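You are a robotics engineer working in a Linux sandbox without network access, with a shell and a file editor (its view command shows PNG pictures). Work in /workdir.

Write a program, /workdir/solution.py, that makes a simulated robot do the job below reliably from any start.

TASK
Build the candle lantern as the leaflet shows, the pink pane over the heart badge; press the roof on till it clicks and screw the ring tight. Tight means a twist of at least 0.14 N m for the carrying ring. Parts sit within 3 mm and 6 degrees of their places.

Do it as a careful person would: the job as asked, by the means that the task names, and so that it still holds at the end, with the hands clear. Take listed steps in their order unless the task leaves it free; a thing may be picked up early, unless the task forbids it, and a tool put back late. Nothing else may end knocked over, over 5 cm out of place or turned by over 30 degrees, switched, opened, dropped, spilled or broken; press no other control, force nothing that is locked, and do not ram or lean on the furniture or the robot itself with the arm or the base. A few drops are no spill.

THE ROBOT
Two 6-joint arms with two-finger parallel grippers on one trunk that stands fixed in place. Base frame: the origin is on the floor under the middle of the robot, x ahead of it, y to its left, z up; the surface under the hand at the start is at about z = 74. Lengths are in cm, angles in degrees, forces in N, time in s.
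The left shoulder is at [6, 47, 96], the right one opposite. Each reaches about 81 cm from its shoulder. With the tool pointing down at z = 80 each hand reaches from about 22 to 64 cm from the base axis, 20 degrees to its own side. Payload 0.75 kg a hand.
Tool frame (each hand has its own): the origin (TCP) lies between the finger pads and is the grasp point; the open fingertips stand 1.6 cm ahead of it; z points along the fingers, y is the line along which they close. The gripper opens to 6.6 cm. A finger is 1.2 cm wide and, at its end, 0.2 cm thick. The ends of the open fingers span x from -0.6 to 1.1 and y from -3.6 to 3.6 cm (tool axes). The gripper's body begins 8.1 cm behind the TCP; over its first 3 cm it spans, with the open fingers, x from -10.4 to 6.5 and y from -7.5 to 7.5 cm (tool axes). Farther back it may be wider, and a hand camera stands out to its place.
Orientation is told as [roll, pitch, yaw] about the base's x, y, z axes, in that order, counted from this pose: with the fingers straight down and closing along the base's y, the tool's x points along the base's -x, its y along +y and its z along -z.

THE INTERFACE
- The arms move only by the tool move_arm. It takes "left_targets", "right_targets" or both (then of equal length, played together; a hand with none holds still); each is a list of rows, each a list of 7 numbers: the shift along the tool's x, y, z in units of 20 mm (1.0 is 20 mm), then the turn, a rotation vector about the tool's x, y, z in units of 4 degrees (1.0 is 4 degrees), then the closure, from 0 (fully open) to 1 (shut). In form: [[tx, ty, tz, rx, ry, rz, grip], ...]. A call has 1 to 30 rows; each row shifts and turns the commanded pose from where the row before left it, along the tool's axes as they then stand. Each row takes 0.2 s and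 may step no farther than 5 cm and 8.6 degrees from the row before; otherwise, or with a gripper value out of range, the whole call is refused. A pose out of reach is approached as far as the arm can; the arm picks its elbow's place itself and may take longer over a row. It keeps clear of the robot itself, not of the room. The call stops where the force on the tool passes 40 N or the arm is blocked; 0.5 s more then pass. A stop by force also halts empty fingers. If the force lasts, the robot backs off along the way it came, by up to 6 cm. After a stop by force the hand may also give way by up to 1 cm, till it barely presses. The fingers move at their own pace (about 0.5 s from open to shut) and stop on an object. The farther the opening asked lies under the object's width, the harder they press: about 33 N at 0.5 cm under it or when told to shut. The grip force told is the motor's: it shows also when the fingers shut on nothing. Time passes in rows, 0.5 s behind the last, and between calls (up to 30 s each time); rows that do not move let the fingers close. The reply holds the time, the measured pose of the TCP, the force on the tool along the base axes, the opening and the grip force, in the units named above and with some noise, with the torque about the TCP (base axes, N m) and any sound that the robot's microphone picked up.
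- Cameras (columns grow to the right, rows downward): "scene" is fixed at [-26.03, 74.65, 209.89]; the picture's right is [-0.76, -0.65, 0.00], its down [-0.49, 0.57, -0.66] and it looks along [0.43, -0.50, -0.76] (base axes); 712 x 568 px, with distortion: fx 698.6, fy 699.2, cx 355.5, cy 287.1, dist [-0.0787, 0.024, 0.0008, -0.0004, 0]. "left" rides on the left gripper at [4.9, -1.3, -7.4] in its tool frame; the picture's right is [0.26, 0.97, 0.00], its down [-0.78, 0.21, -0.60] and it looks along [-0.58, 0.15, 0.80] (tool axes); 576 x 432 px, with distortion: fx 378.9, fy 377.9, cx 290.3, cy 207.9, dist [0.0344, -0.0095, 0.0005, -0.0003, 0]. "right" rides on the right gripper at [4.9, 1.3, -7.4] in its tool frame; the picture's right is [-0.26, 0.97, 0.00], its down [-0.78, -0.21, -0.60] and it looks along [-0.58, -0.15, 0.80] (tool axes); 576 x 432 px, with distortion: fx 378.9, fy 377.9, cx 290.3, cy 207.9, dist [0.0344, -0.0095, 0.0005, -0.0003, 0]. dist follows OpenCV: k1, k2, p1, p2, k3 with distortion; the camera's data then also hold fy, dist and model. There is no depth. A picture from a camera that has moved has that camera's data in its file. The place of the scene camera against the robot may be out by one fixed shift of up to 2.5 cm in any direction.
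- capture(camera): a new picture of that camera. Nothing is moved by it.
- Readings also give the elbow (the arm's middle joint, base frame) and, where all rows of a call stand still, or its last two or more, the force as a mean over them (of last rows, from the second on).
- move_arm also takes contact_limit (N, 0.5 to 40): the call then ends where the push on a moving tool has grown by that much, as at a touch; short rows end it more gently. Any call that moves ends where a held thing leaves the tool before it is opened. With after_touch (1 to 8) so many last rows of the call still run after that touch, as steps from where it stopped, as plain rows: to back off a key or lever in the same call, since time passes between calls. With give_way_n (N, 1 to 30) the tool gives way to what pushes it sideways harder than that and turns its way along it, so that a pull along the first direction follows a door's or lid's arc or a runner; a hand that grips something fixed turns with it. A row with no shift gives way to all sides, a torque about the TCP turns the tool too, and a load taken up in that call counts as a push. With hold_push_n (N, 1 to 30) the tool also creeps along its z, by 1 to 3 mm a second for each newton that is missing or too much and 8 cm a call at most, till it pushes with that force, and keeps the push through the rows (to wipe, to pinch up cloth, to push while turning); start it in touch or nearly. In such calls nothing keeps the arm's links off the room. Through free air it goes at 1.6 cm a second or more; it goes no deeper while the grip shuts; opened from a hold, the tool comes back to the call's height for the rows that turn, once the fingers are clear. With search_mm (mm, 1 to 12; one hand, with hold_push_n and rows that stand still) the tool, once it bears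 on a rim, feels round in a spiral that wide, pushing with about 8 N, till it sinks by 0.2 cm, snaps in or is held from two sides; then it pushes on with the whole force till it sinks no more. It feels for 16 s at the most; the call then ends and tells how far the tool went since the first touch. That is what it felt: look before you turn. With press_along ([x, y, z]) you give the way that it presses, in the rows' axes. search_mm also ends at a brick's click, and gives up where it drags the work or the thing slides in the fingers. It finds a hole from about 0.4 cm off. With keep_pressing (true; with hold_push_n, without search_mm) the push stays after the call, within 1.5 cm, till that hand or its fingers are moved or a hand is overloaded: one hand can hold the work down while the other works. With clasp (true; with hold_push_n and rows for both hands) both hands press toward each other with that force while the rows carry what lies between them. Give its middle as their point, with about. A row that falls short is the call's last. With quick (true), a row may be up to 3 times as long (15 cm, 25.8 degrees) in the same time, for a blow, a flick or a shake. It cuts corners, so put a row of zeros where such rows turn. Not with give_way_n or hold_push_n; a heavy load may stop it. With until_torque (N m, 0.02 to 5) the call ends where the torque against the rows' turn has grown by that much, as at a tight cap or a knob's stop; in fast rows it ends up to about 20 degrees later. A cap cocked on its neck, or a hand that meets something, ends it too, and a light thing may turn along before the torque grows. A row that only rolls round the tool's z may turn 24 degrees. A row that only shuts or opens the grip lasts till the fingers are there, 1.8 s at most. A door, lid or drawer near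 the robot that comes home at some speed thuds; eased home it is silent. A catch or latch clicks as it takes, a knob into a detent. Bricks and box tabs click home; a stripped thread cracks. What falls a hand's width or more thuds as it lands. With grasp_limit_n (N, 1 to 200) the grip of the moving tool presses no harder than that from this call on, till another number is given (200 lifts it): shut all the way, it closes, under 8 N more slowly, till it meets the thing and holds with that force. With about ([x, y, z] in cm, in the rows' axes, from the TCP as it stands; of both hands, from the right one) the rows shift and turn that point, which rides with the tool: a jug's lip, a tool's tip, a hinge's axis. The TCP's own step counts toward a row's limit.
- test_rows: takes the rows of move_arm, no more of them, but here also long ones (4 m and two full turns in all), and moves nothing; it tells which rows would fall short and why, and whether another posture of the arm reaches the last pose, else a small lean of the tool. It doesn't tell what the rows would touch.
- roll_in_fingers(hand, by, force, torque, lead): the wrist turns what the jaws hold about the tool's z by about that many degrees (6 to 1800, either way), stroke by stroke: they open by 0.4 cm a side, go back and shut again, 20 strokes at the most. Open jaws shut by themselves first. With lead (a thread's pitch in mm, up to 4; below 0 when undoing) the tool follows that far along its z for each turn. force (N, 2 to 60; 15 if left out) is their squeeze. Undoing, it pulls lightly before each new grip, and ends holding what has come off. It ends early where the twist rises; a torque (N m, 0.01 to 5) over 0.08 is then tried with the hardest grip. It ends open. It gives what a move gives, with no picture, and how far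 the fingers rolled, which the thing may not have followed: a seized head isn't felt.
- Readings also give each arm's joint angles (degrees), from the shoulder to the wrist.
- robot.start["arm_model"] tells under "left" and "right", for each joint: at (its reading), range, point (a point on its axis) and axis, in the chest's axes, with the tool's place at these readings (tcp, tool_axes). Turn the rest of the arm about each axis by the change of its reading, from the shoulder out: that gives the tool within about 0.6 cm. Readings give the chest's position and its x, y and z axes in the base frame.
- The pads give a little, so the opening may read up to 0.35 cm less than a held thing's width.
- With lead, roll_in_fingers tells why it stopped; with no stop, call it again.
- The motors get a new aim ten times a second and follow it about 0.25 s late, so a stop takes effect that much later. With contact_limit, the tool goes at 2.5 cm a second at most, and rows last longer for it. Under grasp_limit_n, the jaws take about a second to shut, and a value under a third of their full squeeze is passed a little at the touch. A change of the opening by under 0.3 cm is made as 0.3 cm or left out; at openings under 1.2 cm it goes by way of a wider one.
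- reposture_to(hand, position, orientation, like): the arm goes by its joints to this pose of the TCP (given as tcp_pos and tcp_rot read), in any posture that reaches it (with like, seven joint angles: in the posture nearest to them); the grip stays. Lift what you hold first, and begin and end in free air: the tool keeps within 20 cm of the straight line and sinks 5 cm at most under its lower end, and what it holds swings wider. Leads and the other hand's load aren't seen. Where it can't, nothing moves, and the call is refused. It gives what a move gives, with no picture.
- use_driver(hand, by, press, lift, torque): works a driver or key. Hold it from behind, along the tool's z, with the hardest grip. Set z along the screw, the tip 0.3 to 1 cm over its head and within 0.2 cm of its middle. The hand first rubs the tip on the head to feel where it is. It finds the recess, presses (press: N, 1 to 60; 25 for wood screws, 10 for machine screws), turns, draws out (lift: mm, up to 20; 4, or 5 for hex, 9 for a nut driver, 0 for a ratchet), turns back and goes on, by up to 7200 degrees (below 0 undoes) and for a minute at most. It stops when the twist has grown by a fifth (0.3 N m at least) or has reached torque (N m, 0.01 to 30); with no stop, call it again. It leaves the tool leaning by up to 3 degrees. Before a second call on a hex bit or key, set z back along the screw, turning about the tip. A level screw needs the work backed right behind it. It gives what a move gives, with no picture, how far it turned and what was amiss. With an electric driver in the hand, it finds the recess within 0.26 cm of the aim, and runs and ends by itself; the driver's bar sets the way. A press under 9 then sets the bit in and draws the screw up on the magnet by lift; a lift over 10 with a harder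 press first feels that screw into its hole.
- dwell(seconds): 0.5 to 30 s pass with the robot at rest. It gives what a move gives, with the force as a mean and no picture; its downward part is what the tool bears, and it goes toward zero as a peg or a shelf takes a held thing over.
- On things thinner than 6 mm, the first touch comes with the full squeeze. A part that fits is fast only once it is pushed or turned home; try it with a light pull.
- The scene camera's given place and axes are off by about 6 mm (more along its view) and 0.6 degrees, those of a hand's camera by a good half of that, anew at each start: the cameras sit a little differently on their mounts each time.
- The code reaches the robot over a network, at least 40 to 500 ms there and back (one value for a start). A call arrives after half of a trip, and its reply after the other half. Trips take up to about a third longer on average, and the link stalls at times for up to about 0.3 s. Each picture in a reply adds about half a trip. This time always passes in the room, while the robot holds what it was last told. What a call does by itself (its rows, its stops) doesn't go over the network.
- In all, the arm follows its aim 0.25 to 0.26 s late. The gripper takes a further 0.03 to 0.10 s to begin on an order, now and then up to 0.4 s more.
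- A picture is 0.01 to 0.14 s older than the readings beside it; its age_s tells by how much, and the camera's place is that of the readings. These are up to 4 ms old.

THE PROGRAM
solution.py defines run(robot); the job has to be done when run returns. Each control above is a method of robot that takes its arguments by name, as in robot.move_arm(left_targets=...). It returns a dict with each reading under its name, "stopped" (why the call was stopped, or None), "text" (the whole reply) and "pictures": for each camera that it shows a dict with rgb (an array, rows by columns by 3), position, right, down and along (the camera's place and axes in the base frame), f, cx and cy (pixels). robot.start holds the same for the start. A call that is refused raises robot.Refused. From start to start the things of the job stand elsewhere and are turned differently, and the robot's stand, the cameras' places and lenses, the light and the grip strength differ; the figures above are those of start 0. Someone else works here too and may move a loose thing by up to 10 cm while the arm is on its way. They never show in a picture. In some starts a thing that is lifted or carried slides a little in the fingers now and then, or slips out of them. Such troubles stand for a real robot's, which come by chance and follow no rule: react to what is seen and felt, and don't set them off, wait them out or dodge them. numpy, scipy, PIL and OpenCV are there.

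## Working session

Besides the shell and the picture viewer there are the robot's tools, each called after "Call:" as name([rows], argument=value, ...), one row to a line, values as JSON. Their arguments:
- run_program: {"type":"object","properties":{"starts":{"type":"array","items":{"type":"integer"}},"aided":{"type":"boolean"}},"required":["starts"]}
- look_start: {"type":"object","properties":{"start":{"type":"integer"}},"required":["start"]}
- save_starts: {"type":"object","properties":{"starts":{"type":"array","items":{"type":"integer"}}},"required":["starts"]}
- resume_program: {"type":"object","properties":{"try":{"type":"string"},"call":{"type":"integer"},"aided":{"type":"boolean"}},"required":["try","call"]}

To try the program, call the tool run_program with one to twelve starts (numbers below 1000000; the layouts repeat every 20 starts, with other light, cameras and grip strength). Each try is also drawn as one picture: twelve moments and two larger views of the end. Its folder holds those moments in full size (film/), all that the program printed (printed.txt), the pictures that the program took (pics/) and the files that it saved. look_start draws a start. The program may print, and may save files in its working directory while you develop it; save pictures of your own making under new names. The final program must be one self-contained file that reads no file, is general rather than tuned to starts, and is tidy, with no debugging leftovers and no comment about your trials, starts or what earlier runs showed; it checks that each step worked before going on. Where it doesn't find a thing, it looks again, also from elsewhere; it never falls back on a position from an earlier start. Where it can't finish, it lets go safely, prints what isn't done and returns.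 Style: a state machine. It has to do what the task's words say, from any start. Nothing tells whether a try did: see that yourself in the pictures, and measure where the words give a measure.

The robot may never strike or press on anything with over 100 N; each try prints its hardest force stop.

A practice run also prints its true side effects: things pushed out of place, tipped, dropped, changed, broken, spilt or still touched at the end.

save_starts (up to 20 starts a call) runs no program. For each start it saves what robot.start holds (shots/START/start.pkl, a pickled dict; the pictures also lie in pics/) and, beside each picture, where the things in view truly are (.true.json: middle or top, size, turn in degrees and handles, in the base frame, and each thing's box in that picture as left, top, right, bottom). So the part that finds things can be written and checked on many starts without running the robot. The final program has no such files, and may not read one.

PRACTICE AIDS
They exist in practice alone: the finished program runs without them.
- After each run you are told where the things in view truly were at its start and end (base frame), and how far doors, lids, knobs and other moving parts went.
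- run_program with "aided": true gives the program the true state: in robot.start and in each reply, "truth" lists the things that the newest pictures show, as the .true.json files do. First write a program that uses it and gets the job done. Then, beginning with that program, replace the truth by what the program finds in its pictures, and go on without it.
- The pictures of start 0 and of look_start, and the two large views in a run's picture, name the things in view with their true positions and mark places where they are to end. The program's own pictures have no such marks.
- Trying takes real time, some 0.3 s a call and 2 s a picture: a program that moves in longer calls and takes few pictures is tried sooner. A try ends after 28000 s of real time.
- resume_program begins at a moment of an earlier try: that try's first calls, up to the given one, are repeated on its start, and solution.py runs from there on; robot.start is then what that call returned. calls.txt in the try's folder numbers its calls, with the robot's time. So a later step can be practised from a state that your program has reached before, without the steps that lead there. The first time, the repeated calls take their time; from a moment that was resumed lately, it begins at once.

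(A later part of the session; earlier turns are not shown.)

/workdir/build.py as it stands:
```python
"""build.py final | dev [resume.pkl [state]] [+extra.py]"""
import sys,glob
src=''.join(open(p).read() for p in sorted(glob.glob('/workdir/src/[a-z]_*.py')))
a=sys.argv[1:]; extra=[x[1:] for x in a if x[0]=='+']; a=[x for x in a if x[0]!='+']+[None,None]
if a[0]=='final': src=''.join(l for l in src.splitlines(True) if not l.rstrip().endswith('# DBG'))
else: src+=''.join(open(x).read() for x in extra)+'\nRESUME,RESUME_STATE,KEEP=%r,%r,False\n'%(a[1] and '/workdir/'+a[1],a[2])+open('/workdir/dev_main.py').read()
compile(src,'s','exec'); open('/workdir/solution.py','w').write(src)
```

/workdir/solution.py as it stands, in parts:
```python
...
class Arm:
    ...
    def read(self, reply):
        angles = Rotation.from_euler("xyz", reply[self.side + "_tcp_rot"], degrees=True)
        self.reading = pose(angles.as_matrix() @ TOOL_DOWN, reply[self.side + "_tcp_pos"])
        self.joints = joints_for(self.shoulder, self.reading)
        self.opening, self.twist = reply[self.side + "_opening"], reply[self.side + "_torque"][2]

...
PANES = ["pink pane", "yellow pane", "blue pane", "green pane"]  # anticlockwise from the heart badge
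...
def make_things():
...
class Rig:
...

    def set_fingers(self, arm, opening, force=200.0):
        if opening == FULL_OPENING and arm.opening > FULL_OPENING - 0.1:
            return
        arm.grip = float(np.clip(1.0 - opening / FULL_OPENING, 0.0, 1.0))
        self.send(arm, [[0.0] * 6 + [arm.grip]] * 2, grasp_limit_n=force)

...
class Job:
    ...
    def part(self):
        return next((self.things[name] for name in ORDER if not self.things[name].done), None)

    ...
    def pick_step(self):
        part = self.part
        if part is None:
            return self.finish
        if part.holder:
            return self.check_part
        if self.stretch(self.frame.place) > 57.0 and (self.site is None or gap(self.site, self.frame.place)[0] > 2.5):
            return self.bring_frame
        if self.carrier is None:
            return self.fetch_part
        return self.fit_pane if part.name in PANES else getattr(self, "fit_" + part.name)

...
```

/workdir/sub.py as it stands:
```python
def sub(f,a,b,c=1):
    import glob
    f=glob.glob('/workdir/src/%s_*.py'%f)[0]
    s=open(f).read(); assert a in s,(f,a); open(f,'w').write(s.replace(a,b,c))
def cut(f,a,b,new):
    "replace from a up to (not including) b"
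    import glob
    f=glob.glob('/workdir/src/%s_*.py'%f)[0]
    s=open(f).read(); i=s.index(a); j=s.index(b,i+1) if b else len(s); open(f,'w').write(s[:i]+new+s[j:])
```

```bash
cd /workdir && cat src/b_vision.py; head -c 1800 solution.py
```

```text
# ----------------------------------------------------------------------------------------------
# Shapes: unions of convex pieces, each with a paint
# ----------------------------------------------------------------------------------------------
def box(xs, ys, zs):
    return np.array([(x, y, z) for x in xs for y in ys for z in zs], float)


def rounded_box(half_x, half_y, radius, levels):
    """A slab with round corners; levels are (inset, height) pairs."""
    arc = np.radians([0.0, 30.0, 60.0, 90.0])
    return np.array([(sx * (half_x - radius + (radius - inset) * np.cos(a)),
                      sy * (half_y - radius + (radius - inset) * np.sin(a)), z)
                     for inset, z in levels for sx in (1, -1) for sy in (1, -1) for a in arc])


def lathe(profile, sides=36):
    """A body of revolution about z; the profile holds (radius, height) pairs."""
    angles = np.arange(sides) * 2 * np.pi / sides
    return np.array([(r * np.cos(a), r * np.sin(a), z) for r, z in profile for a in angles])


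def torus(major, minor, height, pieces=20):
    """The convex pieces of a loop that stands in the x-z plane."""
    tube = np.arange(12) * np.pi / 6
    cuts = [[((major + minor * np.cos(t)) * np.cos(a), minor * np.sin(t),
              height + (major + minor * np.cos(t)) * np.sin(a)) for t in tube]
            for a in np.arange(pieces + 1) * 2 * np.pi / pieces]
    return [np.array(a + b) for a, b in zip(cuts, cuts[1:])]


class Piece:
    def __init__(self, corners, paint):
        self.corners, self.paint = np.asarray(corners, float), paint
        self.planes = np.unique(ConvexHull(self.corners).equations.round(4) + 0.0, axis=0)
        self.middle = self.corners.mean(0)
        self.radius = np.linalg.norm(self.corners - self.middle, axis=1).max()

    def moved(self, t, paint):
        return Piece(apply(t, self.corners), paint)

    def entry(self, eye, rays):
        """How far along each unit ray from the eye the piece begins; infinite where it is missed."""
        out = np.full(len(rays), np.inf)
        to_middle = self.middle - eye
        near = (rays @ to_middle) ** 2 > to_middle @ to_middle - self.radius ** 2
        if near.any():
            slope = rays[near] @ self.planes[:, :3].T
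            slope[slope == 0] = 1e-12
            cross = -(self.planes[:, :3] @ eye + self.planes[:, 3]) / slope
            enter = np.where(slope < 0, cross, 0.0).max(1)
            leave = np.where(slope > 0, cross, np.inf).min(1)
            out[near] = np.where(enter < leave, enter, np.inf)
        return out

    def distance(self, points):
        """A lower bound of the points' distance from the piece; negative inside it."""
        return (points @ self.planes[:, :3].T + self.planes[:, 3]).max(-1)


def outline(shape, eye, spacing):
    """Points on the visible outline of a shape, their outward directions and their paints.

    The eye is given in the shape's axes and the spacing is an angle. Pieces without a paint only hide others.
    """
    points, outward, paints = [], [], []
    for piece in shape:
        if piece.paint is None:
            continue
        view = frame_from(piece.middle - eye, (0.31, 0.83, 0.47), eye)
        seen = apply(inv(view), piece.corners)
        if seen[:, 2].min() < 0.1:
            continue
        flat = seen[:, :2] / seen[:, 2:]
        order = cv2.convexHull((1e4 * flat).astype(np.float32), returnPoints=False).ravel()
        after = np.roll(order, -1)
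        reach = np.concatenate([[0.0], np.cumsum(np.linalg.norm(flat[after] - flat[order], axis=1))])
        at = np.arange(spacing / 2, reach[-1], spacing)
        edge = np.searchsorted(reach, at, side="right") - 1
        start, end = piece.corners[order[edge]], piece.corners[after[edge]]
        share = (at - reach[edge]) / (reach[edge + 1] - reach[edge])
        normal = unit(np.cross(end - start, start - eye))
        points.append(start + share[:, None] * (end - start))
        outward.append(normal * np.sign(np.sum(normal * (start - piece.middle), axis=1))[:, None])
        paints += [piece.paint] * len(at)
    if not paints:
        return np.zeros((0, 3)), np.zeros((0, 3)), np.array([], str)
    points, outward, paints = np.concatenate(points), np.concatenate(outward), np.array(paints)
    depth = np.linalg.norm(points - eye, axis=1)
    keep = np.ones(len(points), bool)
    for aside in (0.001, 0.008):
        rays = unit(unit(points - eye) + aside * outward)
        for piece in shape:
            entry = piece.entry(eye, rays)
            keep &= ~((entry < depth + 0.1) | (np.isfinite(entry) & (paints == piece.paint)))
    return points[keep], outward[keep], paints[keep]


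# ----------------------------------------------------------------------------------------------
# Pictures and colours (colours are relative to the grey of the table)
# ----------------------------------------------------------------------------------------------
def ramp(value, zero, one):
    return np.clip((value - zero) / (one - zero), 0.0, 1.0)


def likeness(paint, rgb):
    """How much each colour looks like a paint, from 0 to 1."""
    r, g, b = rgb[..., 0], rgb[..., 1], rgb[..., 2]
    top = np.maximum(np.maximum(r, g), b) + 0.03
    spread = (top - 0.03 - np.minimum(np.minimum(r, g), b)) / top
    if paint.startswith("glossy"):
        return np.maximum(likeness(paint.split()[1], rgb), ramp(top, 1.2, 1.4))
    if paint == "black":
        return ramp(top, 0.72, 0.5) * ramp(spread * top, 0.14, 0.07)
    if paint == "brass":
        return ramp((g - b) / top, 0.27, 0.42) * ramp((r - g) / top, -0.02, 0.05) * ramp(top, 0.14, 0.24)
    if paint == "yellow":
        return ramp((g - b) / top, 0.3, 0.45) * ramp((r - g) / top, 0.32, 0.24) * ramp((r - g) / top, -0.25, -0.1)
    if paint == "pink":
        return ramp((r - g) / top, 0.2, 0.35) * ramp((b - g) / top, -0.02, 0.08) * ramp(top, 0.2, 0.3)
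    if paint == "green":
        return ramp((g - np.maximum(r, b)) / top, 0.08, 0.22) * ramp(top, 0.18, 0.28)
    if paint == "blue":
        return ramp((b - r) / top, 0.25, 0.45) * ramp((b - g) / top, 0.05, 0.2) * ramp(top, 0.2, 0.3)
    if paint == "red":
        return ramp((r - g) / top, 0.35, 0.5) * ramp((b - g) / top, -0.08, 0.0) * ramp(top, 0.25, 0.4)
    if paint == "wood":
        return ramp((r - g) / top, 0.1, 0.2) * ramp((g - b) / top, 0.03, 0.09) * ramp((g - b) / top, 0.42, 0.32)
    if paint == "cream":
        return (ramp((g - b) / top, 0.04, 0.085) * ramp((g - b) / top, 0.32, 0.24)
                * ramp(np.abs(r - g - 0.03 * top) / top, 0.12, 0.07) * ramp(top, 0.35, 0.5))
    return ramp(spread, 0.13, 0.07) * ramp(top, 0.52, 0.68)


def table_grey(rgb):
    """The commonest pale colour of a picture."""
    pixels = cv2.blur(rgb, (5, 5))[::5, ::5].reshape(-1, 3) + 1.0
    tint = np.log(pixels[:, [0, 2]] / pixels[:, [1]])
    pale = (pixels.mean(1) > 90) & (np.abs(tint).max(1) < 0.25)
    if pale.sum() < 50:
        return np.full(3, 160.0)
    chosen, centre = pale, np.median(tint[pale], axis=0)
    for _ in range(5):
        away = np.abs(tint - centre).max(1)
        chosen = pale & (away <= max(0.03, np.percentile(away[pale], 10)))
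        centre = tint[chosen].mean(0)
    return np.median(pixels[chosen], axis=0)


class Picture:
    """A camera picture with its lens, the camera's pose and a mask of what the hand hides."""

    def __init__(self, data, camera, grey):
        self.raw, self.camera, self.grey = data["rgb"], camera, np.asarray(grey, np.float32)
        self.focal = np.array([data["f"], data.get("fy", data["f"])], float)
        self.centre = np.array([data["cx"], data["cy"]], float)
        self.dist = np.array(data.get("dist", np.zeros(5)), float)
        self.blind = np.ones(self.raw.shape[:2], np.uint8)
        self.blind[3:-3, 3:-3] = 0
        self.murky, self.passers = self.blind.copy(), []  # where the other hand is, and its (shape, place) pairs
        self.maps = {}

    @property
    def eye(self):
        return self.camera[:3, 3]

    def project(self, points):
        """Pixels of points; those far out of view come out far outside the picture."""
        seen = apply(inv(self.camera), points)
        depth = np.maximum(seen[..., 2], 1e-3)
        x, y = seen[..., 0] / depth, seen[..., 1] / depth
        k1, k2, p1, p2, k3 = self.dist
        r2 = np.minimum(x * x + y * y, 1.5)
        gain = 1 + r2 * (k1 + r2 * (k2 + r2 * k3))
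        bent = np.stack([x * gain + 2 * p1 * x * y + p2 * (r2 + 2 * x * x),
                         y * gain + 2 * p2 * x * y + p1 * (r2 + 2 * y * y)], -1)
        bent[seen[..., 2] < 1e-3] = 50.0
        return np.clip(bent, -50.0, 50.0) * self.focal + self.centre

    def rays(self, pixels):
        lens = np.array([[self.focal[0], 0, self.centre[0]], [0, self.focal[1], self.centre[1]], [0, 0, 1]])
        flat = cv2.undistortPoints(np.array(pixels, float).reshape(-1, 1, 2), lens, self.dist).reshape(-1, 2)
        return unit(np.column_stack([flat, np.ones(len(flat))])) @ self.camera[:3, :3].T

    def at_height(self, pixels, z):
        rays = self.rays(pixels)
        return self.eye + rays * ((z - self.eye[2]) / np.minimum(rays[:, 2], -1e-3))[:, None]

    def colours(self, pixels):
        """Interpolated colours at a two-dimensional array of pixels."""
        pixels = pixels.astype(np.float32)
        return cv2.remap(self.raw.astype(np.float32), pixels[..., 0], pixels[..., 1], cv2.INTER_LINEAR,
                         borderMode=cv2.BORDER_REPLICATE) / self.grey

    def paint_map(self, paint):
        if paint not in self.maps:
            painted = likeness(paint, cv2.GaussianBlur(self.raw.astype(np.float32), (0, 0), 1.0) / self.grey)
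            self.maps[paint] = cv2.GaussianBlur(painted.astype(np.float32), (0, 0), 1.5)
        return self.maps[paint]

    def look_up(self, image, pixels):
        """The nearest values of an image; pixels outside it get those of its border."""
        index = np.rint(pixels).astype(int)
        return image[np.clip(index[..., 1], 0, image.shape[0] - 1), np.clip(index[..., 0], 0, image.shape[1] - 1)]

    def shows(self, pixels, black=True):
        """Where the picture can be used; black things cannot be told from the other hand even before it."""
        return (self.look_up(self.blind, pixels) | self.look_up(self.murky, pixels) & black) == 0

    def cover(self, shape, place, margin):
        """The mask of a shape at a place, with a margin in pixels."""
        mask = np.zeros(self.blind.shape, np.uint8)
        for piece in shape:
            corners = apply(place, piece.corners)
            if len(corners) <= 24:
                shares = np.linspace(0.0, 0.5, 7)[:, None, None, None]
                corners = (corners[:, None] * shares + corners[None] * (1 - shares)).reshape(-1, 3)
            seen = apply(inv(self.camera), corners)
            corners = corners[np.hypot(seen[:, 0], seen[:, 1]) < 2.5 * seen[:, 2]]
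            if len(corners) > 2:
                cv2.fillConvexPoly(mask, cv2.convexHull(np.rint(self.project(corners)).astype(np.int32)), 1)
        return cv2.dilate(mask, cv2.getStructuringElement(cv2.MORPH_ELLIPSE, (2 * margin + 1, 2 * margin + 1)))


# ----------------------------------------------------------------------------------------------
# Fitting a shape's outline to the edges in pictures
# ----------------------------------------------------------------------------------------------
def hidden(points, eye, scenery):
    """Which points lie behind something of the scenery, a list of (shape, place) pairs."""
    out = np.zeros(len(points), bool)
    for shape, place in scenery:
        local, at = apply(inv(place), points), apply(inv(place), eye)
        rays, depth = unit(local - at), np.linalg.norm(local - at, axis=1)
        for piece in shape:
            out |= piece.entry(at, rays) < depth - 0.05
    return out


def match_edges(picture, shape, place, reach, scenery=()):
    """For each outline point in view: the point, the edge's normal, the edge's pixel, and if one was found."""
    eye = apply(inv(place), picture.eye)
    points, outward, paints = outline(shape, eye, (4.0 if reach > 5 else 2.5) / picture.focal[0])
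    pixels = picture.project(apply(place, points))
    normals = unit(picture.project(apply(place, points + 0.01 * outward)) - pixels)
    keep = picture.shows(pixels, paints == "black") & picture.shows(pixels + 3 * normals, paints == "black")
    for margin, things in ((0.0, scenery), (-0.2, picture.passers), (0.3, picture.passers)):
        keep[keep] = ~hidden(apply(place, (points + margin * outward)[keep]), picture.eye, things)
    points, paints, pixels, normals = points[keep], paints[keep], pixels[keep], normals[keep]
    if not len(points):
        return points, normals, pixels, np.zeros(0, bool)
    steps = np.arange(-reach - 5.0, reach + 5.25, 0.5)
    lines = pixels[:, None] + normals[:, None] * steps[:, None]
    along = normals[:, None, ::-1] * (1.0, -1.0)
    colours = sum(picture.colours(lines + side * along) for side in (-1.0, 0.0, 1.0)) / 3
    inside = np.zeros(colours.shape[:2])
    for paint in set(paints):
        inside[paints == paint] = likeness(paint, colours[paints == paint])
    total = np.cumsum(inside, axis=1)
    index = np.arange(10, len(steps) - 10)
    score = (total[:, index - 1] - total[:, index - 6] - total[:, index + 5] + total[:, index]) / 5
    score *= picture.shows(lines[:, index], (paints == "black")[:, None])
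    best = np.argmax(score * np.exp(-0.5 * (steps[index] / (1.5 * reach)) ** 2), axis=1)
    rows = np.arange(len(points))
    found = score[rows, best] > 0.3
    best = index[best]
    contrast = unit(colours[rows, best + 5] - colours[rows, best - 5])
    level = np.einsum("nkc,nc->nk", colours, contrast)
    near = best[:, None] + np.arange(-5, 6)
    slope = sum(level[rows[:, None], near + k] - level[rows[:, None], near - k] for k in (1, 2))
    peak = 1 + np.argmax(slope[:, 1:-1], axis=1)
    before, top, after = (slope[rows, peak + k] for k in (-1, 0, 1))
    fine = np.clip(0.5 * (after - before) / np.maximum(2 * top - before - after, 1e-6), -1.0, 1.0)
    return points, normals, pixels + normals * (steps[near[rows, peak]] + 0.5 * fine)[:, None], found


class Fit:
    """A pose, how well the outline there is backed by edges, and the information that they give about it."""

    def __init__(self, place, support, matched, information):
        self.place, self.support, self.matched, self.information = place, support, matched, information


def fit_shape(pictures, shape, guess, slack, reaches=(10, 6, 4, 3, 2), prior=None, scenery=()):
    """Moves a shape from a guessed pose onto its edges.

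    The slack gives how far the pose may stray from the prior (by default the guess) in the shape's own axes:
    three shifts and three turns.
    """
    place, prior = guess, guess if prior is None else prior
    axes = np.kron(np.eye(2), prior[:3, :3])
    spring = axes @ np.diag(1.0 / in_radians(slack) ** 2) @ axes.T
    information, misses, expected = np.zeros((6, 6)), np.zeros(0), 0
    for reach in reaches:
        matches = [(picture, *match_edges(picture, shape, place, reach, scenery)) for picture in pictures]
        expected = sum(len(found) for *_, found in matches)
        for scale in (reach / 2, reach / 4, reach / 5):
            slopes, misses = [], []
            for picture, points, normals, edges, found in matches:
                world, normal = apply(place, points[found]), normals[found]
                pixels = picture.project(world)
                pull = np.stack([np.sum((picture.project(world + 1e-3 * axis) - pixels) * normal, axis=1)
                                 for axis in np.eye(3)], 1) * 1e3
                slopes.append(np.column_stack([pull, np.cross(world - place[:3, 3], pull)]))
                misses.append(np.sum((edges[found] - pixels) * normal, axis=1))
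            slopes, misses = np.concatenate(slopes), np.concatenate(misses)
            weighted = slopes.T / (1 + (misses / scale) ** 2) / (1.0 + scale) ** 2
            information = weighted @ slopes
            place = nudge(place, np.linalg.solve(information + spring,
                                                 weighted @ misses + spring @ offset(place, prior)))
    matched = int(np.sum(np.abs(misses) < reaches[-1] / 2))
    return Fit(place, matched / max(expected, 1), matched, information)


def evidence(pictures, paint, points):
    """How much of a paint the pictures that show them have at some points, on average."""
    total, count = 0.0, 0.3
    for picture in pictures:
        pixels = picture.project(points)
        shown = picture.shows(pixels)
        total, count = total + picture.look_up(picture.paint_map(paint), pixels) * shown, count + shown
    return total / count


def seeds(pictures, paint, height, size, area, count):
    """The places at a height, within an area (x0, x1, y0, y1), round which most of a paint is seen."""
    grid = np.stack(np.meshgrid(np.arange(area[0], area[1], 0.4), np.arange(area[2], area[3], 0.4), [height]), -1)
    painted = evidence(pictures, paint, grid[:, :, 0]).astype(np.float32)
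    amount = cv2.GaussianBlur(painted, (0, 0), size / 3 / 0.4, borderType=cv2.BORDER_CONSTANT)
    peaks = np.argwhere((amount == cv2.dilate(amount, np.ones((7, 7)))) & (amount > 0.05))
    return [grid[row, column, 0] for row, column in sorted(peaks, key=lambda p: -amount[p[0], p[1]])[:count]]


def hunt(picture, shape, guesses, radius):
    """Slides each guessed pose over the table by up to a radius; returns (score, pose) pairs, best first."""
    results = []
    for guess in guesses:
        points, outward, paints = outline(shape, apply(inv(guess), picture.eye), 6.0 / picture.focal[0])
        if len(points) < 8:
            continue
        pixels = picture.project(apply(guess, points))
        normals = 2.5 * unit(picture.project(apply(guess, points + 0.01 * outward)) - pixels)
        span = radius * picture.focal[0] / norm(guess[:3, 3] - picture.eye)
        steps = np.linspace(-span, span, 2 * int(min(span / 2.5, 12)) + 1)
        slides = np.stack(np.meshgrid(steps, steps), -1).reshape(-1, 1, 2)
        score = np.zeros(len(slides))
        for paint in set(paints):
            at, normal, painted = pixels[paints == paint] + slides, normals[paints == paint], picture.paint_map(paint)
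            step = picture.look_up(painted, at - normal) - picture.look_up(painted, at + normal)
            score += np.sum(np.maximum(step, 0.0) * picture.shows(at), axis=1)
        middle = apply(guess, points.mean(0))
        moved = picture.at_height(picture.project(middle) + slides[np.argmax(score), 0], middle[2])[0]
        results.append((score.max() / len(points), pose(None, moved - middle) @ guess))
    return sorted(results, key=lambda result: -result[0])

import contextlib
import functools
import itertools

import cv2
import numpy as np
from scipy.spatial import ConvexHull
from scipy.spatial.transform import Rotation

# ----------------------------------------------------------------------------------------------
# Poses (4 x 4 matrices; centimetres, and degrees at the interfaces)
# ----------------------------------------------------------------------------------------------
X, Y, Z = np.eye(3)
TOOL_DOWN = np.diag([-1.0, 1.0, -1.0])


def unit(v):
    v = np.asarray(v, float)
    return v / np.maximum(np.linalg.norm(v, axis=-1, keepdims=True), 1e-12)


def norm(v):
    return float(np.linalg.norm(v))


def wrap(angle, period=360.0):
    return (angle + period / 2) % period - period / 2


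def rot(vector):
    """Rotation matrix of a rotation vector in radians."""
    return cv2.Rodrigues(np.asarray(vector, float))[0]


def rotvec(matrix):
    return Rotation.from_matrix(matrix[:3, :3]).as_rotvec()


def pose(rotation=None, position=(0.0, 0.0, 0.0)):
    out = np.eye(4)
    if rotation is not None:
        out[:3, :3] = rotation
    out[:3, 3] = position
    return out


def shift(x=0.0, y=0.0, z=0.0):
    return pose(None, (x, y, z))


def turn(axis, degrees):
    return pose(rot(np.asarray(axis, float) * np.radians(degrees)))


def inv(t):
    return pose(t[:3, :3].T, -t[:3, :3].T @ t[:3, 3])


def apply(t, points):
    return np.asarray(points, float) @ t[:3, :3].T + t[:3, 3]


def upright(x, y, z, yaw=0.0):
    return shift(x, y, z) @ turn(Z, yaw)


def yaw_of(t):
    return float(np.degrees(np.arctan2(t[1, 0] - t[0, 1], t[0, 0] + t[1, 1])))


def angle_between(a, b):
    return float(np.degrees(np.arccos(np.clip(unit(a) @ unit(b), -1.0, 1.0))))


def tilt_of(t):
    return angle_between(t[:3, 2], Z)


def swing(a, b)
```

```bash
cd /workdir && cat > e1.py <<'EOF'
from sub import *
sub('a','''import contextlib
''','''"""Builds the candle lantern: candle, four panes, roof and carrying ring, in the leaflet's order.

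The things are found by fitting their outlines to the pictures of the hand cameras, and the lantern's frame
serves as the gauge by which the arms' errors are learnt. The frame is slid to where both hands reach it. One hand
then brings each part while the other one watches it go in, and each part is checked before the next is fetched.
The job is a state machine (class Job); a step that fails raises a Setback, after which the robot looks again.
"""
import contextlib
''')
sub('f','''    def set_fingers(self, arm, opening, force=200.0):''','''    def set_fingers(self, arm, opening):''')
sub('f','''[[0.0] * 6 + [arm.grip]] * 2, grasp_limit_n=force)''','''[[0.0] * 6 + [arm.grip]] * 2, grasp_limit_n=200.0)''')
EOF
grep -n "set_fingers(" src/*.py | cut -c1-140; python e1.py && python build.py final && cat > p3.py <<'EOF'
import ast, collections, re
src=open('solution.py').read(); t=ast.parse(src)
defs=collections.Counter(); uses=collections.Counter()
for n in ast.walk(t):
    if isinstance(n,(ast.FunctionDef,ast.ClassDef)): defs[n.name]+=1
    elif isinstance(n,ast.Name): (defs if isinstance(n.ctx,ast.Store) else uses)[n.id]+=1
    elif isinstance(n,ast.Attribute): (defs if isinstance(n.ctx,ast.Store) else uses)[n.attr]+=1
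print('unused', [d for d in defs if not uses[d]])
for f in ast.walk(t):
    if isinstance(f,ast.FunctionDef):
        st={n.id for n in ast.walk(f) if isinstance(n,ast.Name) and isinstance(n.ctx,ast.Store)}|{a.arg for a in f.args.args}
        ld={n.id for n in ast.walk(f) if isinstance(n,ast.Name) and isinstance(n.ctx,ast.Load)}
        if st-ld-{'_','self'}: print(f.name, st-ld-{'_','self'})
import builtins
allst={n.id for n in ast.walk(t) if isinstance(n,ast.Name) and isinstance(n.ctx,ast.Store)}|set(defs)|{a.arg for n in ast.walk(t) if isinstance(n,ast.arguments) for a in n.args+([n.vararg] if n.vararg else [])+([n.kwarg] if n.kwarg else [])}|{h.name for h in ast.walk(t) if isinstance(h,ast.ExceptHandler)}
print('undefined', {n.id for n in ast.walk(t) if isinstance(n,ast.Name)}-allst-set(dir(builtins)))
print([ (i+1,len(l)) for i,l in enumerate(src.splitlines()) if len(l)>120 or l!=l.rstrip()])
print(re.findall(r'.*(?:DBG|debug|snap\(|open\(|pickle|truth).*',src))
EOF
python p3.py; grep -n "#" solution.py | grep -v -- "# ---" | cut -c1-170
```

```text
src/f_rig.py:180:            self.set_fingers(arm, FULL_OPENING)
src/f_rig.py:200:    def set_fingers(self, arm, opening, force=200.0):
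src/g_eyes.py:162:            self.rig.set_fingers(arm, FULL_OPENING)
src/g_eyes.py:183:        self.rig.set_fingers(arm, FULL_OPENING)
src/g_eyes.py:205:            self.rig.set_fingers(arm, FULL_OPENING)
src/g_eyes.py:259:            self.rig.set_fingers(arm, FULL_OPENING)
src/h_hands.py:83:        rig.set_fingers(arm, grasp.opening)
src/h_hands.py:108:        self.rig.set_fingers(arm, 0.0)
src/h_hands.py:126:        self.rig.set_fingers(arm, grasp.opening)
src/h_hands.py:235:        rig.set_fingers(arm, 5.4)
src/i_job.py:140:                self.rig.set_fingers(arm, 2.0)
src/i_job.py:153:                self.rig.set_fingers(arm, max(arm.opening, 2.0))
unused ['run', '__init__', 'fit_candle', 'fit_roof', 'fit_ring', '_']
undefined {'np', 'functools', 'itertools', 'contextlib', 'Rotation', 'cv2', 'ConvexHull'}
[]
[]
18:# Poses (4 x 4 matrices; centimetres, and degrees at the interfaces)
120:# Shapes: unions of convex pieces, each with a paint
217:# Pictures and colours (colours are relative to the grey of the table)
277:        self.murky, self.passers = self.blind.copy(), []  # where the other hand is, and its (shape, place) pairs
343:# Fitting a shape's outline to the edges in pictures
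475:# The arms. Joints: waist, shoulder, elbow, forearm roll, wrist bend, tool roll
481:JOINT_STIFFNESS = np.array([43.0, 265.0, 227.0, 10.4, 37.0, 10.4])  # N m per radian
517:        self.error = np.zeros(12)  # joint offsets, shift of the shoulder, turn of the camera about the TCP
520:        self.bias, self.doubt = np.zeros(6), np.full(6, 4.0)  # of the command against the joints
523:        self.load, self.grasp, self.origin = None, None, None  # the thing in the fingers, how and where it was taken
524:        self.hold = np.eye(4)  # its pose in the tool's axes
623:# Coarse bodies for keeping clear of things
689:# The things of the job. Each has its origin in the middle of its foot
698:PANES = ["pink pane", "yellow pane", "blue pane", "green pane"]  # anticlockwise from the heart badge
708:        self.from_above = shape  # what of it can be relied on in a last look before it is taken
709:        self.core = max(shape, key=lambda piece: piece.radius * bool(piece.paint)).middle  # where its paint is
712:        self.holder, self.fitted = None, {}  # what it is fitted to, and the pieces of what is fitted to it
810:# Finding the things in pictures
946:# Moving and looking
981:    # -- Keeping clear
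997:        told = links(arm.shoulder, joints + arm.bias)[-1]  # the robot guards its stand by the poses that it is told
1069:    # -- Moving
1148:    # -- Looking
1322:    # -- The frame, which everything else is measured by
1405:    # -- The parts
1515:# Taking, carrying and fitting things
1517:RUNNING_TWIST, TIGHT_TWIST = 0.22, 0.42  # N m as read, which includes about 0.1 of friction in wrist and thread
1518:LEAST_THREAD = 700.0  # a ring that stops after fewer degrees is cocked
1546:        self.screwed = 0.0  # degrees that the ring has been turned on its thread
1752:# The job
1755:                 [(0.11, 0.13), (-0.11, -0.13), (0.11, -0.13), (-0.11, 0.13)]]  # rounds of shifts from a seat
1756:LOOSE_RING = 0.35  # how high over its seat the ring rests before it is screwed down
1757:PANE_SEAT, SEATS = 1.6, {"candle": 1.6, "roof": 11.05}  # heights in the frame
1847:        self.site = None  # where the frame was last brought
1848:        self.moves, self.tight = 0, False  # how often the present part was put elsewhere; whether the ring is tight
1850:    # -- What comes next
1909:    # -- Bringing the frame within reach of both hands
1969:    # -- Parts that lie where the hand cannot use them
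2027:    # -- The parts
```

```bash
cd /workdir && cat > e1.py <<'EOF'
from sub import *
sub('i','''        return self.fit_pane if part.name in PANES else getattr(self, "fit_" + part.name)''','''        return {"candle": self.fit_candle, "roof": self.fit_roof, "ring": self.fit_ring}.get(part.name, self.fit_pane)''')
EOF
python e1.py && python build.py final && python p3.py && python -c "import solution; print(len(solution.make_things()))" && mkdir -p old && cp -r src old/src_ctx9 && cp solution.py old/final_a.py && md5sum solution.py && tail -16 solution.py
```

```text
unused ['run', '__init__', '_']
undefined {'ConvexHull', 'itertools', 'Rotation', 'functools', 'np', 'contextlib', 'cv2'}
[]
[]
12
4174b1a3d933ae31729840c94d9b1f0c  solution.py
        if part.name == "ring" and not self.tight:
            return self.screw_ring
        part.done, self.rig.setbacks, self.moves = True, 0, 0
        return self.pick_step


def run(robot):
    job = Job(robot)
    state = job.survey
    while state:
        try:
            state = state()
        except Setback as setback:
            print(f"Setback: {setback}.")
            job.rig.setbacks += 1
            state = job.recover if job.rig.setbacks < 10 else job.finish
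```

Call:
run_program(starts=[322,323,326,327,328,332,333,334,335,336,337,338])

```text
start 322: the program ran to its end; ended at 1166 s after 519 calls; force stops 0; side effects: none; picture: runs/036_start322/film.png
truly, at the start (base frame, cm): lantern frame middle [31.9, -0.7, 79.9], turned 95.0 degrees; cream lantern candle middle [43.6, -14.6, 75.9], turned -162.0 degrees; pink pane middle [38.8, 15.9, 80.3], turned -104.0 degrees; yellow pane middle [29.1, 18.3, 80.3], turned -104.0 degrees; blue pane middle [43.6, 14.6, 80.3], turned -104.0 degrees; green pane middle [33.9, 17.1, 80.3], turned -104.0 degrees; lantern roof middle [46.1, -39.0, 78.1], turned -122.0 degrees; carrying ring middle [29.2, -28.5, 75.9], turned -82.0 degrees; pane board middle [36.4, 16.5, 75.5], turned -104.0 degrees; roof board middle [38.6, -30.7, 75.0], turned -73.0 degrees; lantern leaflet middle [67.1, -13.7, 87.3], turned -96.0 degrees
truly, at the end (base frame, cm): lantern frame middle [28.6, -1.6, 79.9], turned 78.0 degrees; blue pane middle [24.7, -0.7, 80.6], turned -102.0 degrees; green pane middle [27.8, -5.5, 80.6], turned -12.0 degrees; lantern roof middle [28.5, -1.6, 88.3], turned -102.0 degrees; carrying ring middle [28.5, -1.6, 92.9], turned 78.0 degrees; roof board middle [38.7, -30.6, 75.0], turned -73.0 degrees; pane board middle [36.3, 16.5, 75.5], turned -104.0 degrees
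Setback: the right arm was stopped: stopped in row 8 (right hand): the held thing left the tool; the commanded pose is now the measured one.
The lantern is built.

start 323: the program ran to its end; ended at 1169 s after 520 calls; force stops 0; side effects: none; picture: runs/036_start323/film.png
truly, at the start (base frame, cm): lantern frame middle [50.2, 7.9, 79.9], turned 130.0 degrees; cream lantern candle middle [34.9, -9.2, 78.1], turned -16.0 degrees; pink pane middle [41.5, 30.3, 80.3], turned -59.0 degrees; yellow pane middle [33.0, 25.1, 80.3], turned -59.0 degrees; blue pane middle [45.8, 32.9, 80.3], turned -59.0 degrees; green pane middle [37.3, 27.7, 80.3], turned -59.0 degrees; lantern roof middle [50.3, -18.7, 78.3], turned 81.0 degrees; carrying ring middle [46.4, -8.7, 75.3], turned 174.0 degrees; roof board middle [39.3, -16.9, 75.0], turned -101.0 degrees; pane board middle [39.4, 29.0, 75.5], turned -59.0 degrees
truly, at the end (base frame, cm): lantern frame middle [32.5, 0.3, 79.9], turned 169.0 degrees; pink pane middle [33.3, 4.1, 80.6], turned 169.0 degrees; blue pane middle [31.8, -3.7, 80.6], turned 169.0 degrees; lantern roof middle [32.5, 0.2, 88.3], turned 79.0 degrees; carrying ring middle [32.5, 0.2, 92.9], turned -161.0 degrees; pane board middle [39.2, 29.1, 75.5], turned -59.0 degrees; roof board middle [39.3, -17.0, 75.0], turned -101.0 degrees
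Setback: the frame is not where it was.
The lantern is built.

start 326: the program ran to its end; ended at 979 s after 450 calls; force stops 0; side effects: none; picture: runs/036_start326/film.png
truly, at the start (base frame, cm): lantern frame middle [45.8, -1.4, 79.9], turned 99.0 degrees; cream lantern candle middle [35.3, -33.4, 75.9], turned 0.0 degrees; pink pane middle [42.6, 21.5, 80.3], turned -114.0 degrees; yellow pane middle [33.5, 25.7, 80.3], turned -114.0 degrees; blue pane middle [47.1, 19.5, 80.3], turned -114.0 degrees; green pane middle [38.0, 23.6, 80.3], turned -114.0 degrees; lantern roof middle [53.6, -26.8, 78.0], turned 148.0 degrees; carrying ring middle [42.5, -15.1, 75.9], turned 31.0 degrees; roof board middle [43.7, -19.5, 75.0], turned -89.0 degrees; pane board middle [40.3, 22.6, 75.5], turned -114.0 degrees
truly, at the end (base frame, cm): lantern frame middle [32.1, -1.9, 79.9], turned 84.0 degrees; yellow pane middle [32.5, 2.1, 80.6], turned 174.0 degrees; blue pane middle [28.1, -1.5, 80.6], turned -96.0 degrees; green pane middle [31.7, -5.9, 80.6], turned -6.0 degrees; lantern roof middle [32.0, -1.9, 88.3], turned -7.0 degrees; carrying ring middle [32.0, -1.9, 92.9], turned 69.0 degrees; pane board middle [40.2, 22.7, 75.5], turned -114.0 degrees; roof board middle [43.7, -19.5, 75.0], turned -89.0 degrees
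The lantern is built.

start 327: the program ran to its end; ended at 941 s after 446 calls; force stops 0; side effects: none; picture: runs/036_start327/film.png
truly, at the start (base frame, cm): lantern frame middle [48.1, -3.8, 79.9], turned -42.0 degrees; cream lantern candle middle [35.2, -34.0, 76.9], turned 122.0 degrees; pink pane middle [47.0, 27.0, 80.3], turned -100.0 degrees; yellow pane middle [37.2, 28.8, 80.3], turned -100.0 degrees; blue pane middle [51.9, 26.1, 80.3], turned -100.0 degrees; green pane middle [42.1, 27.9, 80.3], turned -100.0 degrees; lantern roof middle [53.1, -22.5, 78.3], turned -50.0 degrees; carrying ring middle [31.5, -20.7, 75.3], turned -96.0 degrees; pane board middle [44.5, 27.4, 75.5], turned -100.0 degrees; roof board middle [43.8, -24.3, 75.0], turned -95.0 degrees
truly, at the end (base frame, cm): lantern frame middle [33.1, -1.8, 79.9], turned -13.0 degrees; pink pane middle [32.2, -5.5, 80.6], turned -13.0 degrees; green pane middle [29.2, -0.8, 80.6], turned 77.0 degrees; lantern roof middle [33.1, -1.7, 88.3], turned -13.0 degrees; carrying ring middle [33.1, -1.7, 92.9], turned -147.0 degrees; pane board middle [44.5, 27.4, 75.5], turned -100.0 degrees; roof board middle [43.8, -24.3, 75.0], turned -95.0 degrees
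The lantern is built.

start 328: the program ran to its end; ended at 1201 s after 499 calls; force stops 0; side effects: none; picture: runs/036_start328/film.png
truly, at the start (base frame, cm): lantern frame middle [38.9, -0.8, 79.9], turned -31.0 degrees; cream lantern candle middle [28.8, -9.2, 75.9], turned -174.0 degrees; pink pane middle [43.7, 20.6, 80.3], turned -73.0 degrees; yellow pane middle [34.1, 17.7, 80.3], turned -73.0 degrees; blue pane middle [48.5, 22.0, 80.3], turned -73.0 degrees; green pane middle [38.9, 19.2, 80.3], turned -73.0 degrees; lantern roof middle [41.8, -20.7, 78.3], turned -52.0 degrees; carrying ring middle [20.1, -24.8, 75.0], turned -173.0 degrees; roof board middle [32.1, -23.4, 75.0], turned -79.0 degrees; pane board middle [41.3, 19.9, 75.5], turned -73.0 degrees; lantern leaflet middle [68.3, -3.7, 87.3], turned -98.0 degrees
truly, at the end (base frame, cm): lantern frame middle [29.6, 0.6, 79.9], turned -26.0 degrees; pink pane middle [28.0, -2.9, 80.6], turned -26.0 degrees; yellow pane middle [33.3, -1.1, 80.6], turned 64.0 degrees; blue pane middle [31.4, 4.3, 80.6], turned -25.0 degrees; green pane middle [26.1, 2.3, 80.6], turned -116.0 degrees; lantern roof middle [29.7, 0.7, 88.3], turned 65.0 degrees; carrying ring middle [29.7, 0.7, 92.9], turned -160.0 degrees; roof board middle [32.1, -23.4, 75.0], turned -79.0 degrees; pane board middle [41.2, 19.9, 75.5], turned -74.0 degrees
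The lantern is built.

start 332: the program ran to its end; ended at 1050 s after 517 calls; force stops 0; side effects: none; picture: runs/036_start332/film.png
truly, at the start (base frame, cm): lantern frame middle [34.0, 0.6, 79.9], turned -107.0 degrees; cream lantern candle middle [50.3, -26.6, 76.9], turned 53.0 degrees; pink pane middle [42.5, 21.3, 80.3], turned -92.0 degrees; yellow pane middle [32.5, 21.6, 80.3], turned -92.0 degrees; blue pane middle [47.5, 21.2, 80.3], turned -92.0 degrees; green pane middle [37.5, 21.5, 80.3], turned -92.0 degrees; lantern roof middle [31.8, -22.5, 78.3], turned -108.0 degrees; carrying ring middle [44.1, -38.4, 75.1], turned 49.0 degrees; pane board middle [40.0, 21.4, 75.5], turned -92.0 degrees; roof board middle [37.0, -29.1, 75.0], turned -77.0 degrees
truly, at the end (base frame, cm): lantern frame middle [29.0, -1.6, 79.9], turned -109.0 degrees; pink pane middle [25.3, -0.3, 80.6], turned 71.0 degrees; yellow pane middle [27.7, -5.4, 80.6], turned 161.0 degrees; blue pane middle [32.9, -3.0, 80.6], turned -109.0 degrees; green pane middle [30.4, 2.1, 80.6], turned -19.0 degrees; lantern roof middle [29.1, -1.7, 88.3], turned -109.0 degrees; carrying ring middle [29.1, -1.7, 92.9], turned 85.0 degrees; roof board middle [37.0, -29.1, 75.0], turned -77.0 degrees; pane board middle [39.9, 21.5, 75.5], turned -92.0 degrees
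The lantern is built.

start 333: the program ran to its end; ended at 1344 s after 522 calls; force stops 0; side effects: none; picture: runs/036_start333/film.png
truly, at the start (base frame, cm): lantern frame middle [47.7, 2.7, 79.9], turned 82.0 degrees; cream lantern candle middle [44.4, -12.3, 78.1], turned 131.0 degrees; pink pane middle [47.7, 20.9, 80.3], turned -104.0 degrees; yellow pane middle [38.0, 23.3, 80.3], turned -104.0 degrees; blue pane middle [52.6, 19.7, 80.3], turned -104.0 degrees; green pane middle [42.9, 22.1, 80.3], turned -104.0 degrees; lantern roof middle [46.1, -29.1, 78.2], turned 102.0 degrees; carrying ring middle [53.3, -9.2, 75.3], turned -28.0 degrees; pane board middle [45.3, 21.5, 75.5], turned -104.0 degrees; roof board middle [43.6, -19.9, 75.0], turned -82.0 degrees
truly, at the end (base frame, cm): lantern frame middle [28.5, -1.9, 79.9], turned 66.0 degrees; pink pane middle [32.0, -3.5, 80.6], turned -114.0 degrees; blue pane middle [24.7, -0.3, 80.6], turned -114.0 degrees; green pane middle [26.7, -5.5, 80.6], turned -24.0 degrees; lantern roof middle [28.4, -1.8, 88.3], turned -114.0 degrees; carrying ring middle [28.4, -1.8, 92.9], turned 66.0 degrees; pane board middle [45.5, 21.5, 75.5], turned -104.0 degrees; roof board middle [43.6, -19.9, 75.0], turned -82.0 degrees
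Setback: the frame is not where it was.
Setback: the blue pane sticks in its rack.
The lantern is built.

start 334: the program ran to its end; ended at 1071 s after 486 calls; force stops 0; side effects: none; picture: runs/036_start334/film.png
truly, at the start (base frame, cm): lantern frame middle [45.4, 2.6, 79.9], turned 31.0 degrees; cream lantern candle middle [47.3, -8.6, 75.9], turned 177.0 degrees; pink pane middle [46.9, 23.4, 80.3], turned -116.0 degrees; yellow pane middle [38.0, 27.8, 80.3], turned -116.0 degrees; blue pane middle [51.4, 21.2, 80.3], turned -116.0 degrees; green pane middle [42.4, 25.6, 80.3], turned -116.0 degrees; lantern roof middle [45.5, -27.5, 78.2], turned 173.0 degrees; carrying ring middle [52.1, -18.5, 74.7], turned -124.0 degrees; roof board middle [38.1, -22.2, 75.0], turned -96.0 degrees; pane board middle [44.7, 24.5, 75.5], turned -116.0 degrees; lantern leaflet middle [69.4, 4.7, 87.3], turned -92.0 degrees
truly, at the end (base frame, cm): lantern frame middle [28.9, -1.4, 79.9], turned 60.0 degrees; pink pane middle [32.3, -3.4, 80.6], turned -120.0 degrees; yellow pane middle [30.9, 2.1, 80.6], turned 150.0 degrees; blue pane middle [25.4, 0.6, 80.6], turned 60.0 degrees; green pane middle [26.8, -4.8, 80.6], turned -30.0 degrees; lantern roof middle [28.8, -1.3, 88.3], turned 150.0 degrees; carrying ring middle [28.8, -1.3, 92.9], turned 75.0 degrees; roof board middle [38.1, -22.2, 75.0], turned -96.0 degrees; pane board middle [44.6, 24.5, 75.5], turned -116.0 degrees
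The lantern is built.

start 335: the program ran to its end; ended at 985 s after 454 calls; force stops 0; side effects: none; picture: runs/036_start335/film.png
truly, at the start (base frame, cm): lantern frame middle [46.7, -0.4, 79.9], turned 132.0 degrees; cream lantern candle middle [46.3, -40.2, 75.9], turned -169.0 degrees; pink pane middle [45.8, 21.9, 80.3], turned -55.0 degrees; yellow pane middle [37.5, 16.2, 80.3], turned -55.0 degrees; blue pane middle [49.9, 24.7, 80.3], turned -55.0 degrees; green pane middle [41.7, 19.0, 80.3], turned -55.0 degrees; lantern roof middle [43.2, -23.5, 78.3], turned -46.0 degrees; carrying ring middle [27.3, -18.8, 75.3], turned -12.0 degrees; pane board middle [43.7, 20.5, 75.5], turned -55.0 degrees; roof board middle [37.5, -27.1, 75.0], turned -80.0 degrees; lantern leaflet middle [70.4, -8.3, 87.3], turned -92.0 degrees
truly, at the end (base frame, cm): lantern frame middle [29.2, -1.6, 79.9], turned 145.0 degrees; yellow pane middle [25.8, 0.6, 80.6], turned 55.0 degrees; blue pane middle [26.8, -5.0, 80.6], turned -35.0 degrees; green pane middle [32.4, -4.0, 80.6], turned 55.0 degrees; lantern roof middle [29.1, -1.7, 88.3], turned 55.0 degrees; carrying ring middle [29.1, -1.7, 92.9], turned 84.0 degrees; roof board middle [37.5, -27.1, 75.0], turned -80.0 degrees; pane board middle [43.5, 20.6, 75.5], turned -56.0 degrees
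The lantern is built.

start 336: the program ran to its end; ended at 1050 s after 484 calls; force stops 0; side effects: none; picture: runs/036_start336/film.png
truly, at the start (base frame, cm): lantern frame middle [45.4, 2.9, 79.9], turned 161.0 degrees; cream lantern candle middle [40.9, -9.4, 75.9], turned -24.0 degrees; pink pane middle [47.2, 24.7, 80.3], turned -57.0 degrees; yellow pane middle [38.8, 19.3, 80.3], turned -57.0 degrees; blue pane middle [51.4, 27.3, 80.3], turned -57.0 degrees; green pane middle [43.0, 22.0, 80.3], turned -57.0 degrees; lantern roof middle [50.0, -29.2, 78.3], turned 111.0 degrees; carrying ring middle [31.7, -31.7, 74.7], turned 53.0 degrees; pane board middle [45.1, 23.3, 75.5], turned -57.0 degrees; roof board middle [42.4, -24.7, 75.0], turned -111.0 degrees
truly, at the end (base frame, cm): lantern frame middle [32.4, -0.9, 79.9], turned 161.0 degrees; yellow pane middle [28.6, 0.2, 80.6], turned 71.0 degrees; blue pane middle [31.1, -4.8, 80.6], turned -19.0 degrees; lantern roof middle [32.4, -1.0, 88.3], turned -109.0 degrees; carrying ring middle [32.4, -1.0, 92.9], turned 86.0 degrees; roof board middle [42.4, -24.7, 75.0], turned -111.0 degrees; pane board middle [45.0, 23.4, 75.5], turned -57.0 degrees
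The lantern is built.

start 337: the program ran to its end; ended at 1056 s after 441 calls; force stops 0; side effects: none; picture: runs/036_start337/film.png
truly, at the start (base frame, cm): lantern frame middle [38.5, 0.9, 79.9], turned -110.0 degrees; cream lantern candle middle [36.0, -16.5, 78.1], turned -107.0 degrees; pink pane middle [37.8, 24.0, 80.3], turned -66.0 degrees; yellow pane middle [28.7, 20.0, 80.3], turned -66.0 degrees; blue pane middle [42.4, 26.0, 80.3], turned -66.0 degrees; green pane middle [33.2, 22.0, 80.3], turned -66.0 degrees; lantern roof middle [47.7, -29.7, 78.3], turned -64.0 degrees; carrying ring middle [46.9, -13.8, 75.3], turned 122.0 degrees; pane board middle [35.5, 23.0, 75.5], turned -66.0 degrees; roof board middle [41.3, -21.9, 75.0], turned -107.0 degrees; lantern leaflet middle [71.0, 9.0, 87.3], turned -93.0 degrees
truly, at the end (base frame, cm): lantern frame middle [28.7, -0.7, 79.9], turned -114.0 degrees; pink pane middle [25.2, 0.9, 80.6], turned -114.0 degrees; yellow pane middle [27.2, -4.4, 80.6], turned 156.0 degrees; blue pane middle [32.5, -2.4, 80.6], turned 66.0 degrees; lantern roof middle [28.8, -0.8, 88.3], turned 155.0 degrees; carrying ring middle [28.8, -0.8, 92.9], turned -145.0 degrees; pane board middle [35.5, 23.0, 75.5], turned -66.0 degrees; roof board middle [41.3, -21.7, 75.0], turned -107.0 degrees
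The lantern is built.

start 338: the program ran to its end; ended at 1061 s after 467 calls; force stops 0; side effects: none; picture: runs/036_start338/film.png
truly, at the start (base frame, cm): lantern frame middle [42.9, -11.3, 79.9], turned 14.0 degrees; cream lantern candle middle [31.2, -20.8, 75.9], turned 10.0 degrees; pink pane middle [38.4, 5.7, 80.3], turned -82.0 degrees; yellow pane middle [28.5, 4.4, 80.3], turned -82.0 degrees; blue pane middle [43.4, 6.4, 80.3], turned -82.0 degrees; green pane middle [33.5, 5.0, 80.3], turned -82.0 degrees; lantern roof middle [38.7, -34.2, 78.5], turned 158.0 degrees; carrying ring middle [54.1, -32.2, 74.7], turned -14.0 degrees; pane board middle [36.0, 5.4, 75.5], turned -82.0 degrees; roof board middle [40.7, -32.0, 75.0], turned -88.0 degrees; lantern leaflet middle [71.4, 1.3, 87.3], turned -72.0 degrees
truly, at the end (base frame, cm): lantern frame middle [28.6, -11.0, 79.9], turned -7.0 degrees; pink pane middle [28.2, -14.9, 80.6], turned 172.0 degrees; blue pane middle [29.2, -7.0, 80.6], turned -7.0 degrees; green pane middle [24.7, -10.4, 80.6], turned -97.0 degrees; lantern roof middle [28.7, -10.9, 88.3], turned -97.0 degrees; carrying ring middle [28.7, -10.9, 92.9], turned -158.0 degrees; roof board middle [40.7, -32.0, 75.0], turned -88.0 degrees
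The lantern is built.
```

```bash
cd /workdir; md5sum solution.py; ls runs/036_start322 runs/036_start322/film; ls runs/036_start322/pics | tail -4; head -c 600 runs/036_start322/calls.txt; echo; grep -n -i -B4 -A4 "left the tool" runs/036_start322/calls.txt | cut -c1-220; tail -32 runs/036_start322/calls.txt | cut -c1-160
```

```text
4174b1a3d933ae31729840c94d9b1f0c  solution.py
runs/036_start322:
calls.txt
film
film.png
pics
printed.txt
solution.py

runs/036_start322/film:
00_0s.png
01_39s.png
02_96s.png
03_130s.png
04_195s.png
05_273s.png
06_377s.png
07_524s.png
08_722s.png
09_853s.png
10_999s.png
11_1166s.png
568_right.json
568_right.png
570_right.json
570_right.png
1 3.3 s move_arm
2 6.6 s move_arm
3 9.2 s move_arm
4 9.4 s capture
5 11.7 s move_arm
6 11.8 s capture
7 15.1 s move_arm
8 15.2 s capture
9 19.4 s move_arm
10 19.5 s capture
11 22.1 s move_arm
12 25.8 s move_arm
13 25.9 s capture
14 28.5 s move_arm
15 28.6 s capture
16 31.9 s move_arm
17 32.0 s capture
18 36.2 s move_arm
19 36.3 s capture
20 38.8 s move_arm
21 50.0 s move_arm
22 50.1 s capture
23 53.9 s move_arm
24 54.0 s capture
25 59.7 s move_arm
26 59.9 s capture
27 64.1 s move_arm
28 64.2 s capture
29 70.8 s move_arm
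30 74.6 s move_arm
31 74.8 s capture
32 78.5 s move_arm
33 78.7 s capture

488 1099.9 s move_arm
489 1101.2 s move_arm
490 1109.4 s move_arm
491 1110.6 s move_arm
492 1112.1 s move_arm
493 1118.5 s move_arm
494 1119.9 s move_arm
495 1121.3 s move_arm
496 1122.8 s move_arm
497 1124.0 s move_arm
498 1125.9 s move_arm
499 1127.2 s move_arm
500 1128.0 s move_arm
501 1128.9 s move_arm
502 1130.1 s move_arm
503 1131.5 s move_arm
504 1132.6 s move_arm
505 1134.4 s move_arm
506 1138.5 s move_arm
507 1139.7 s move_arm
508 1143.5 s move_arm
509 1143.6 s capture
510 1147.1 s move_arm
511 1147.2 s capture
512 1151.8 s move_arm
513 1155.1 s move_arm
514 1155.3 s capture
515 1159.1 s move_arm
516 1159.2 s capture
517 1161.0 s move_arm
518 1162.0 s move_arm
519 1165.7 s move_arm
```

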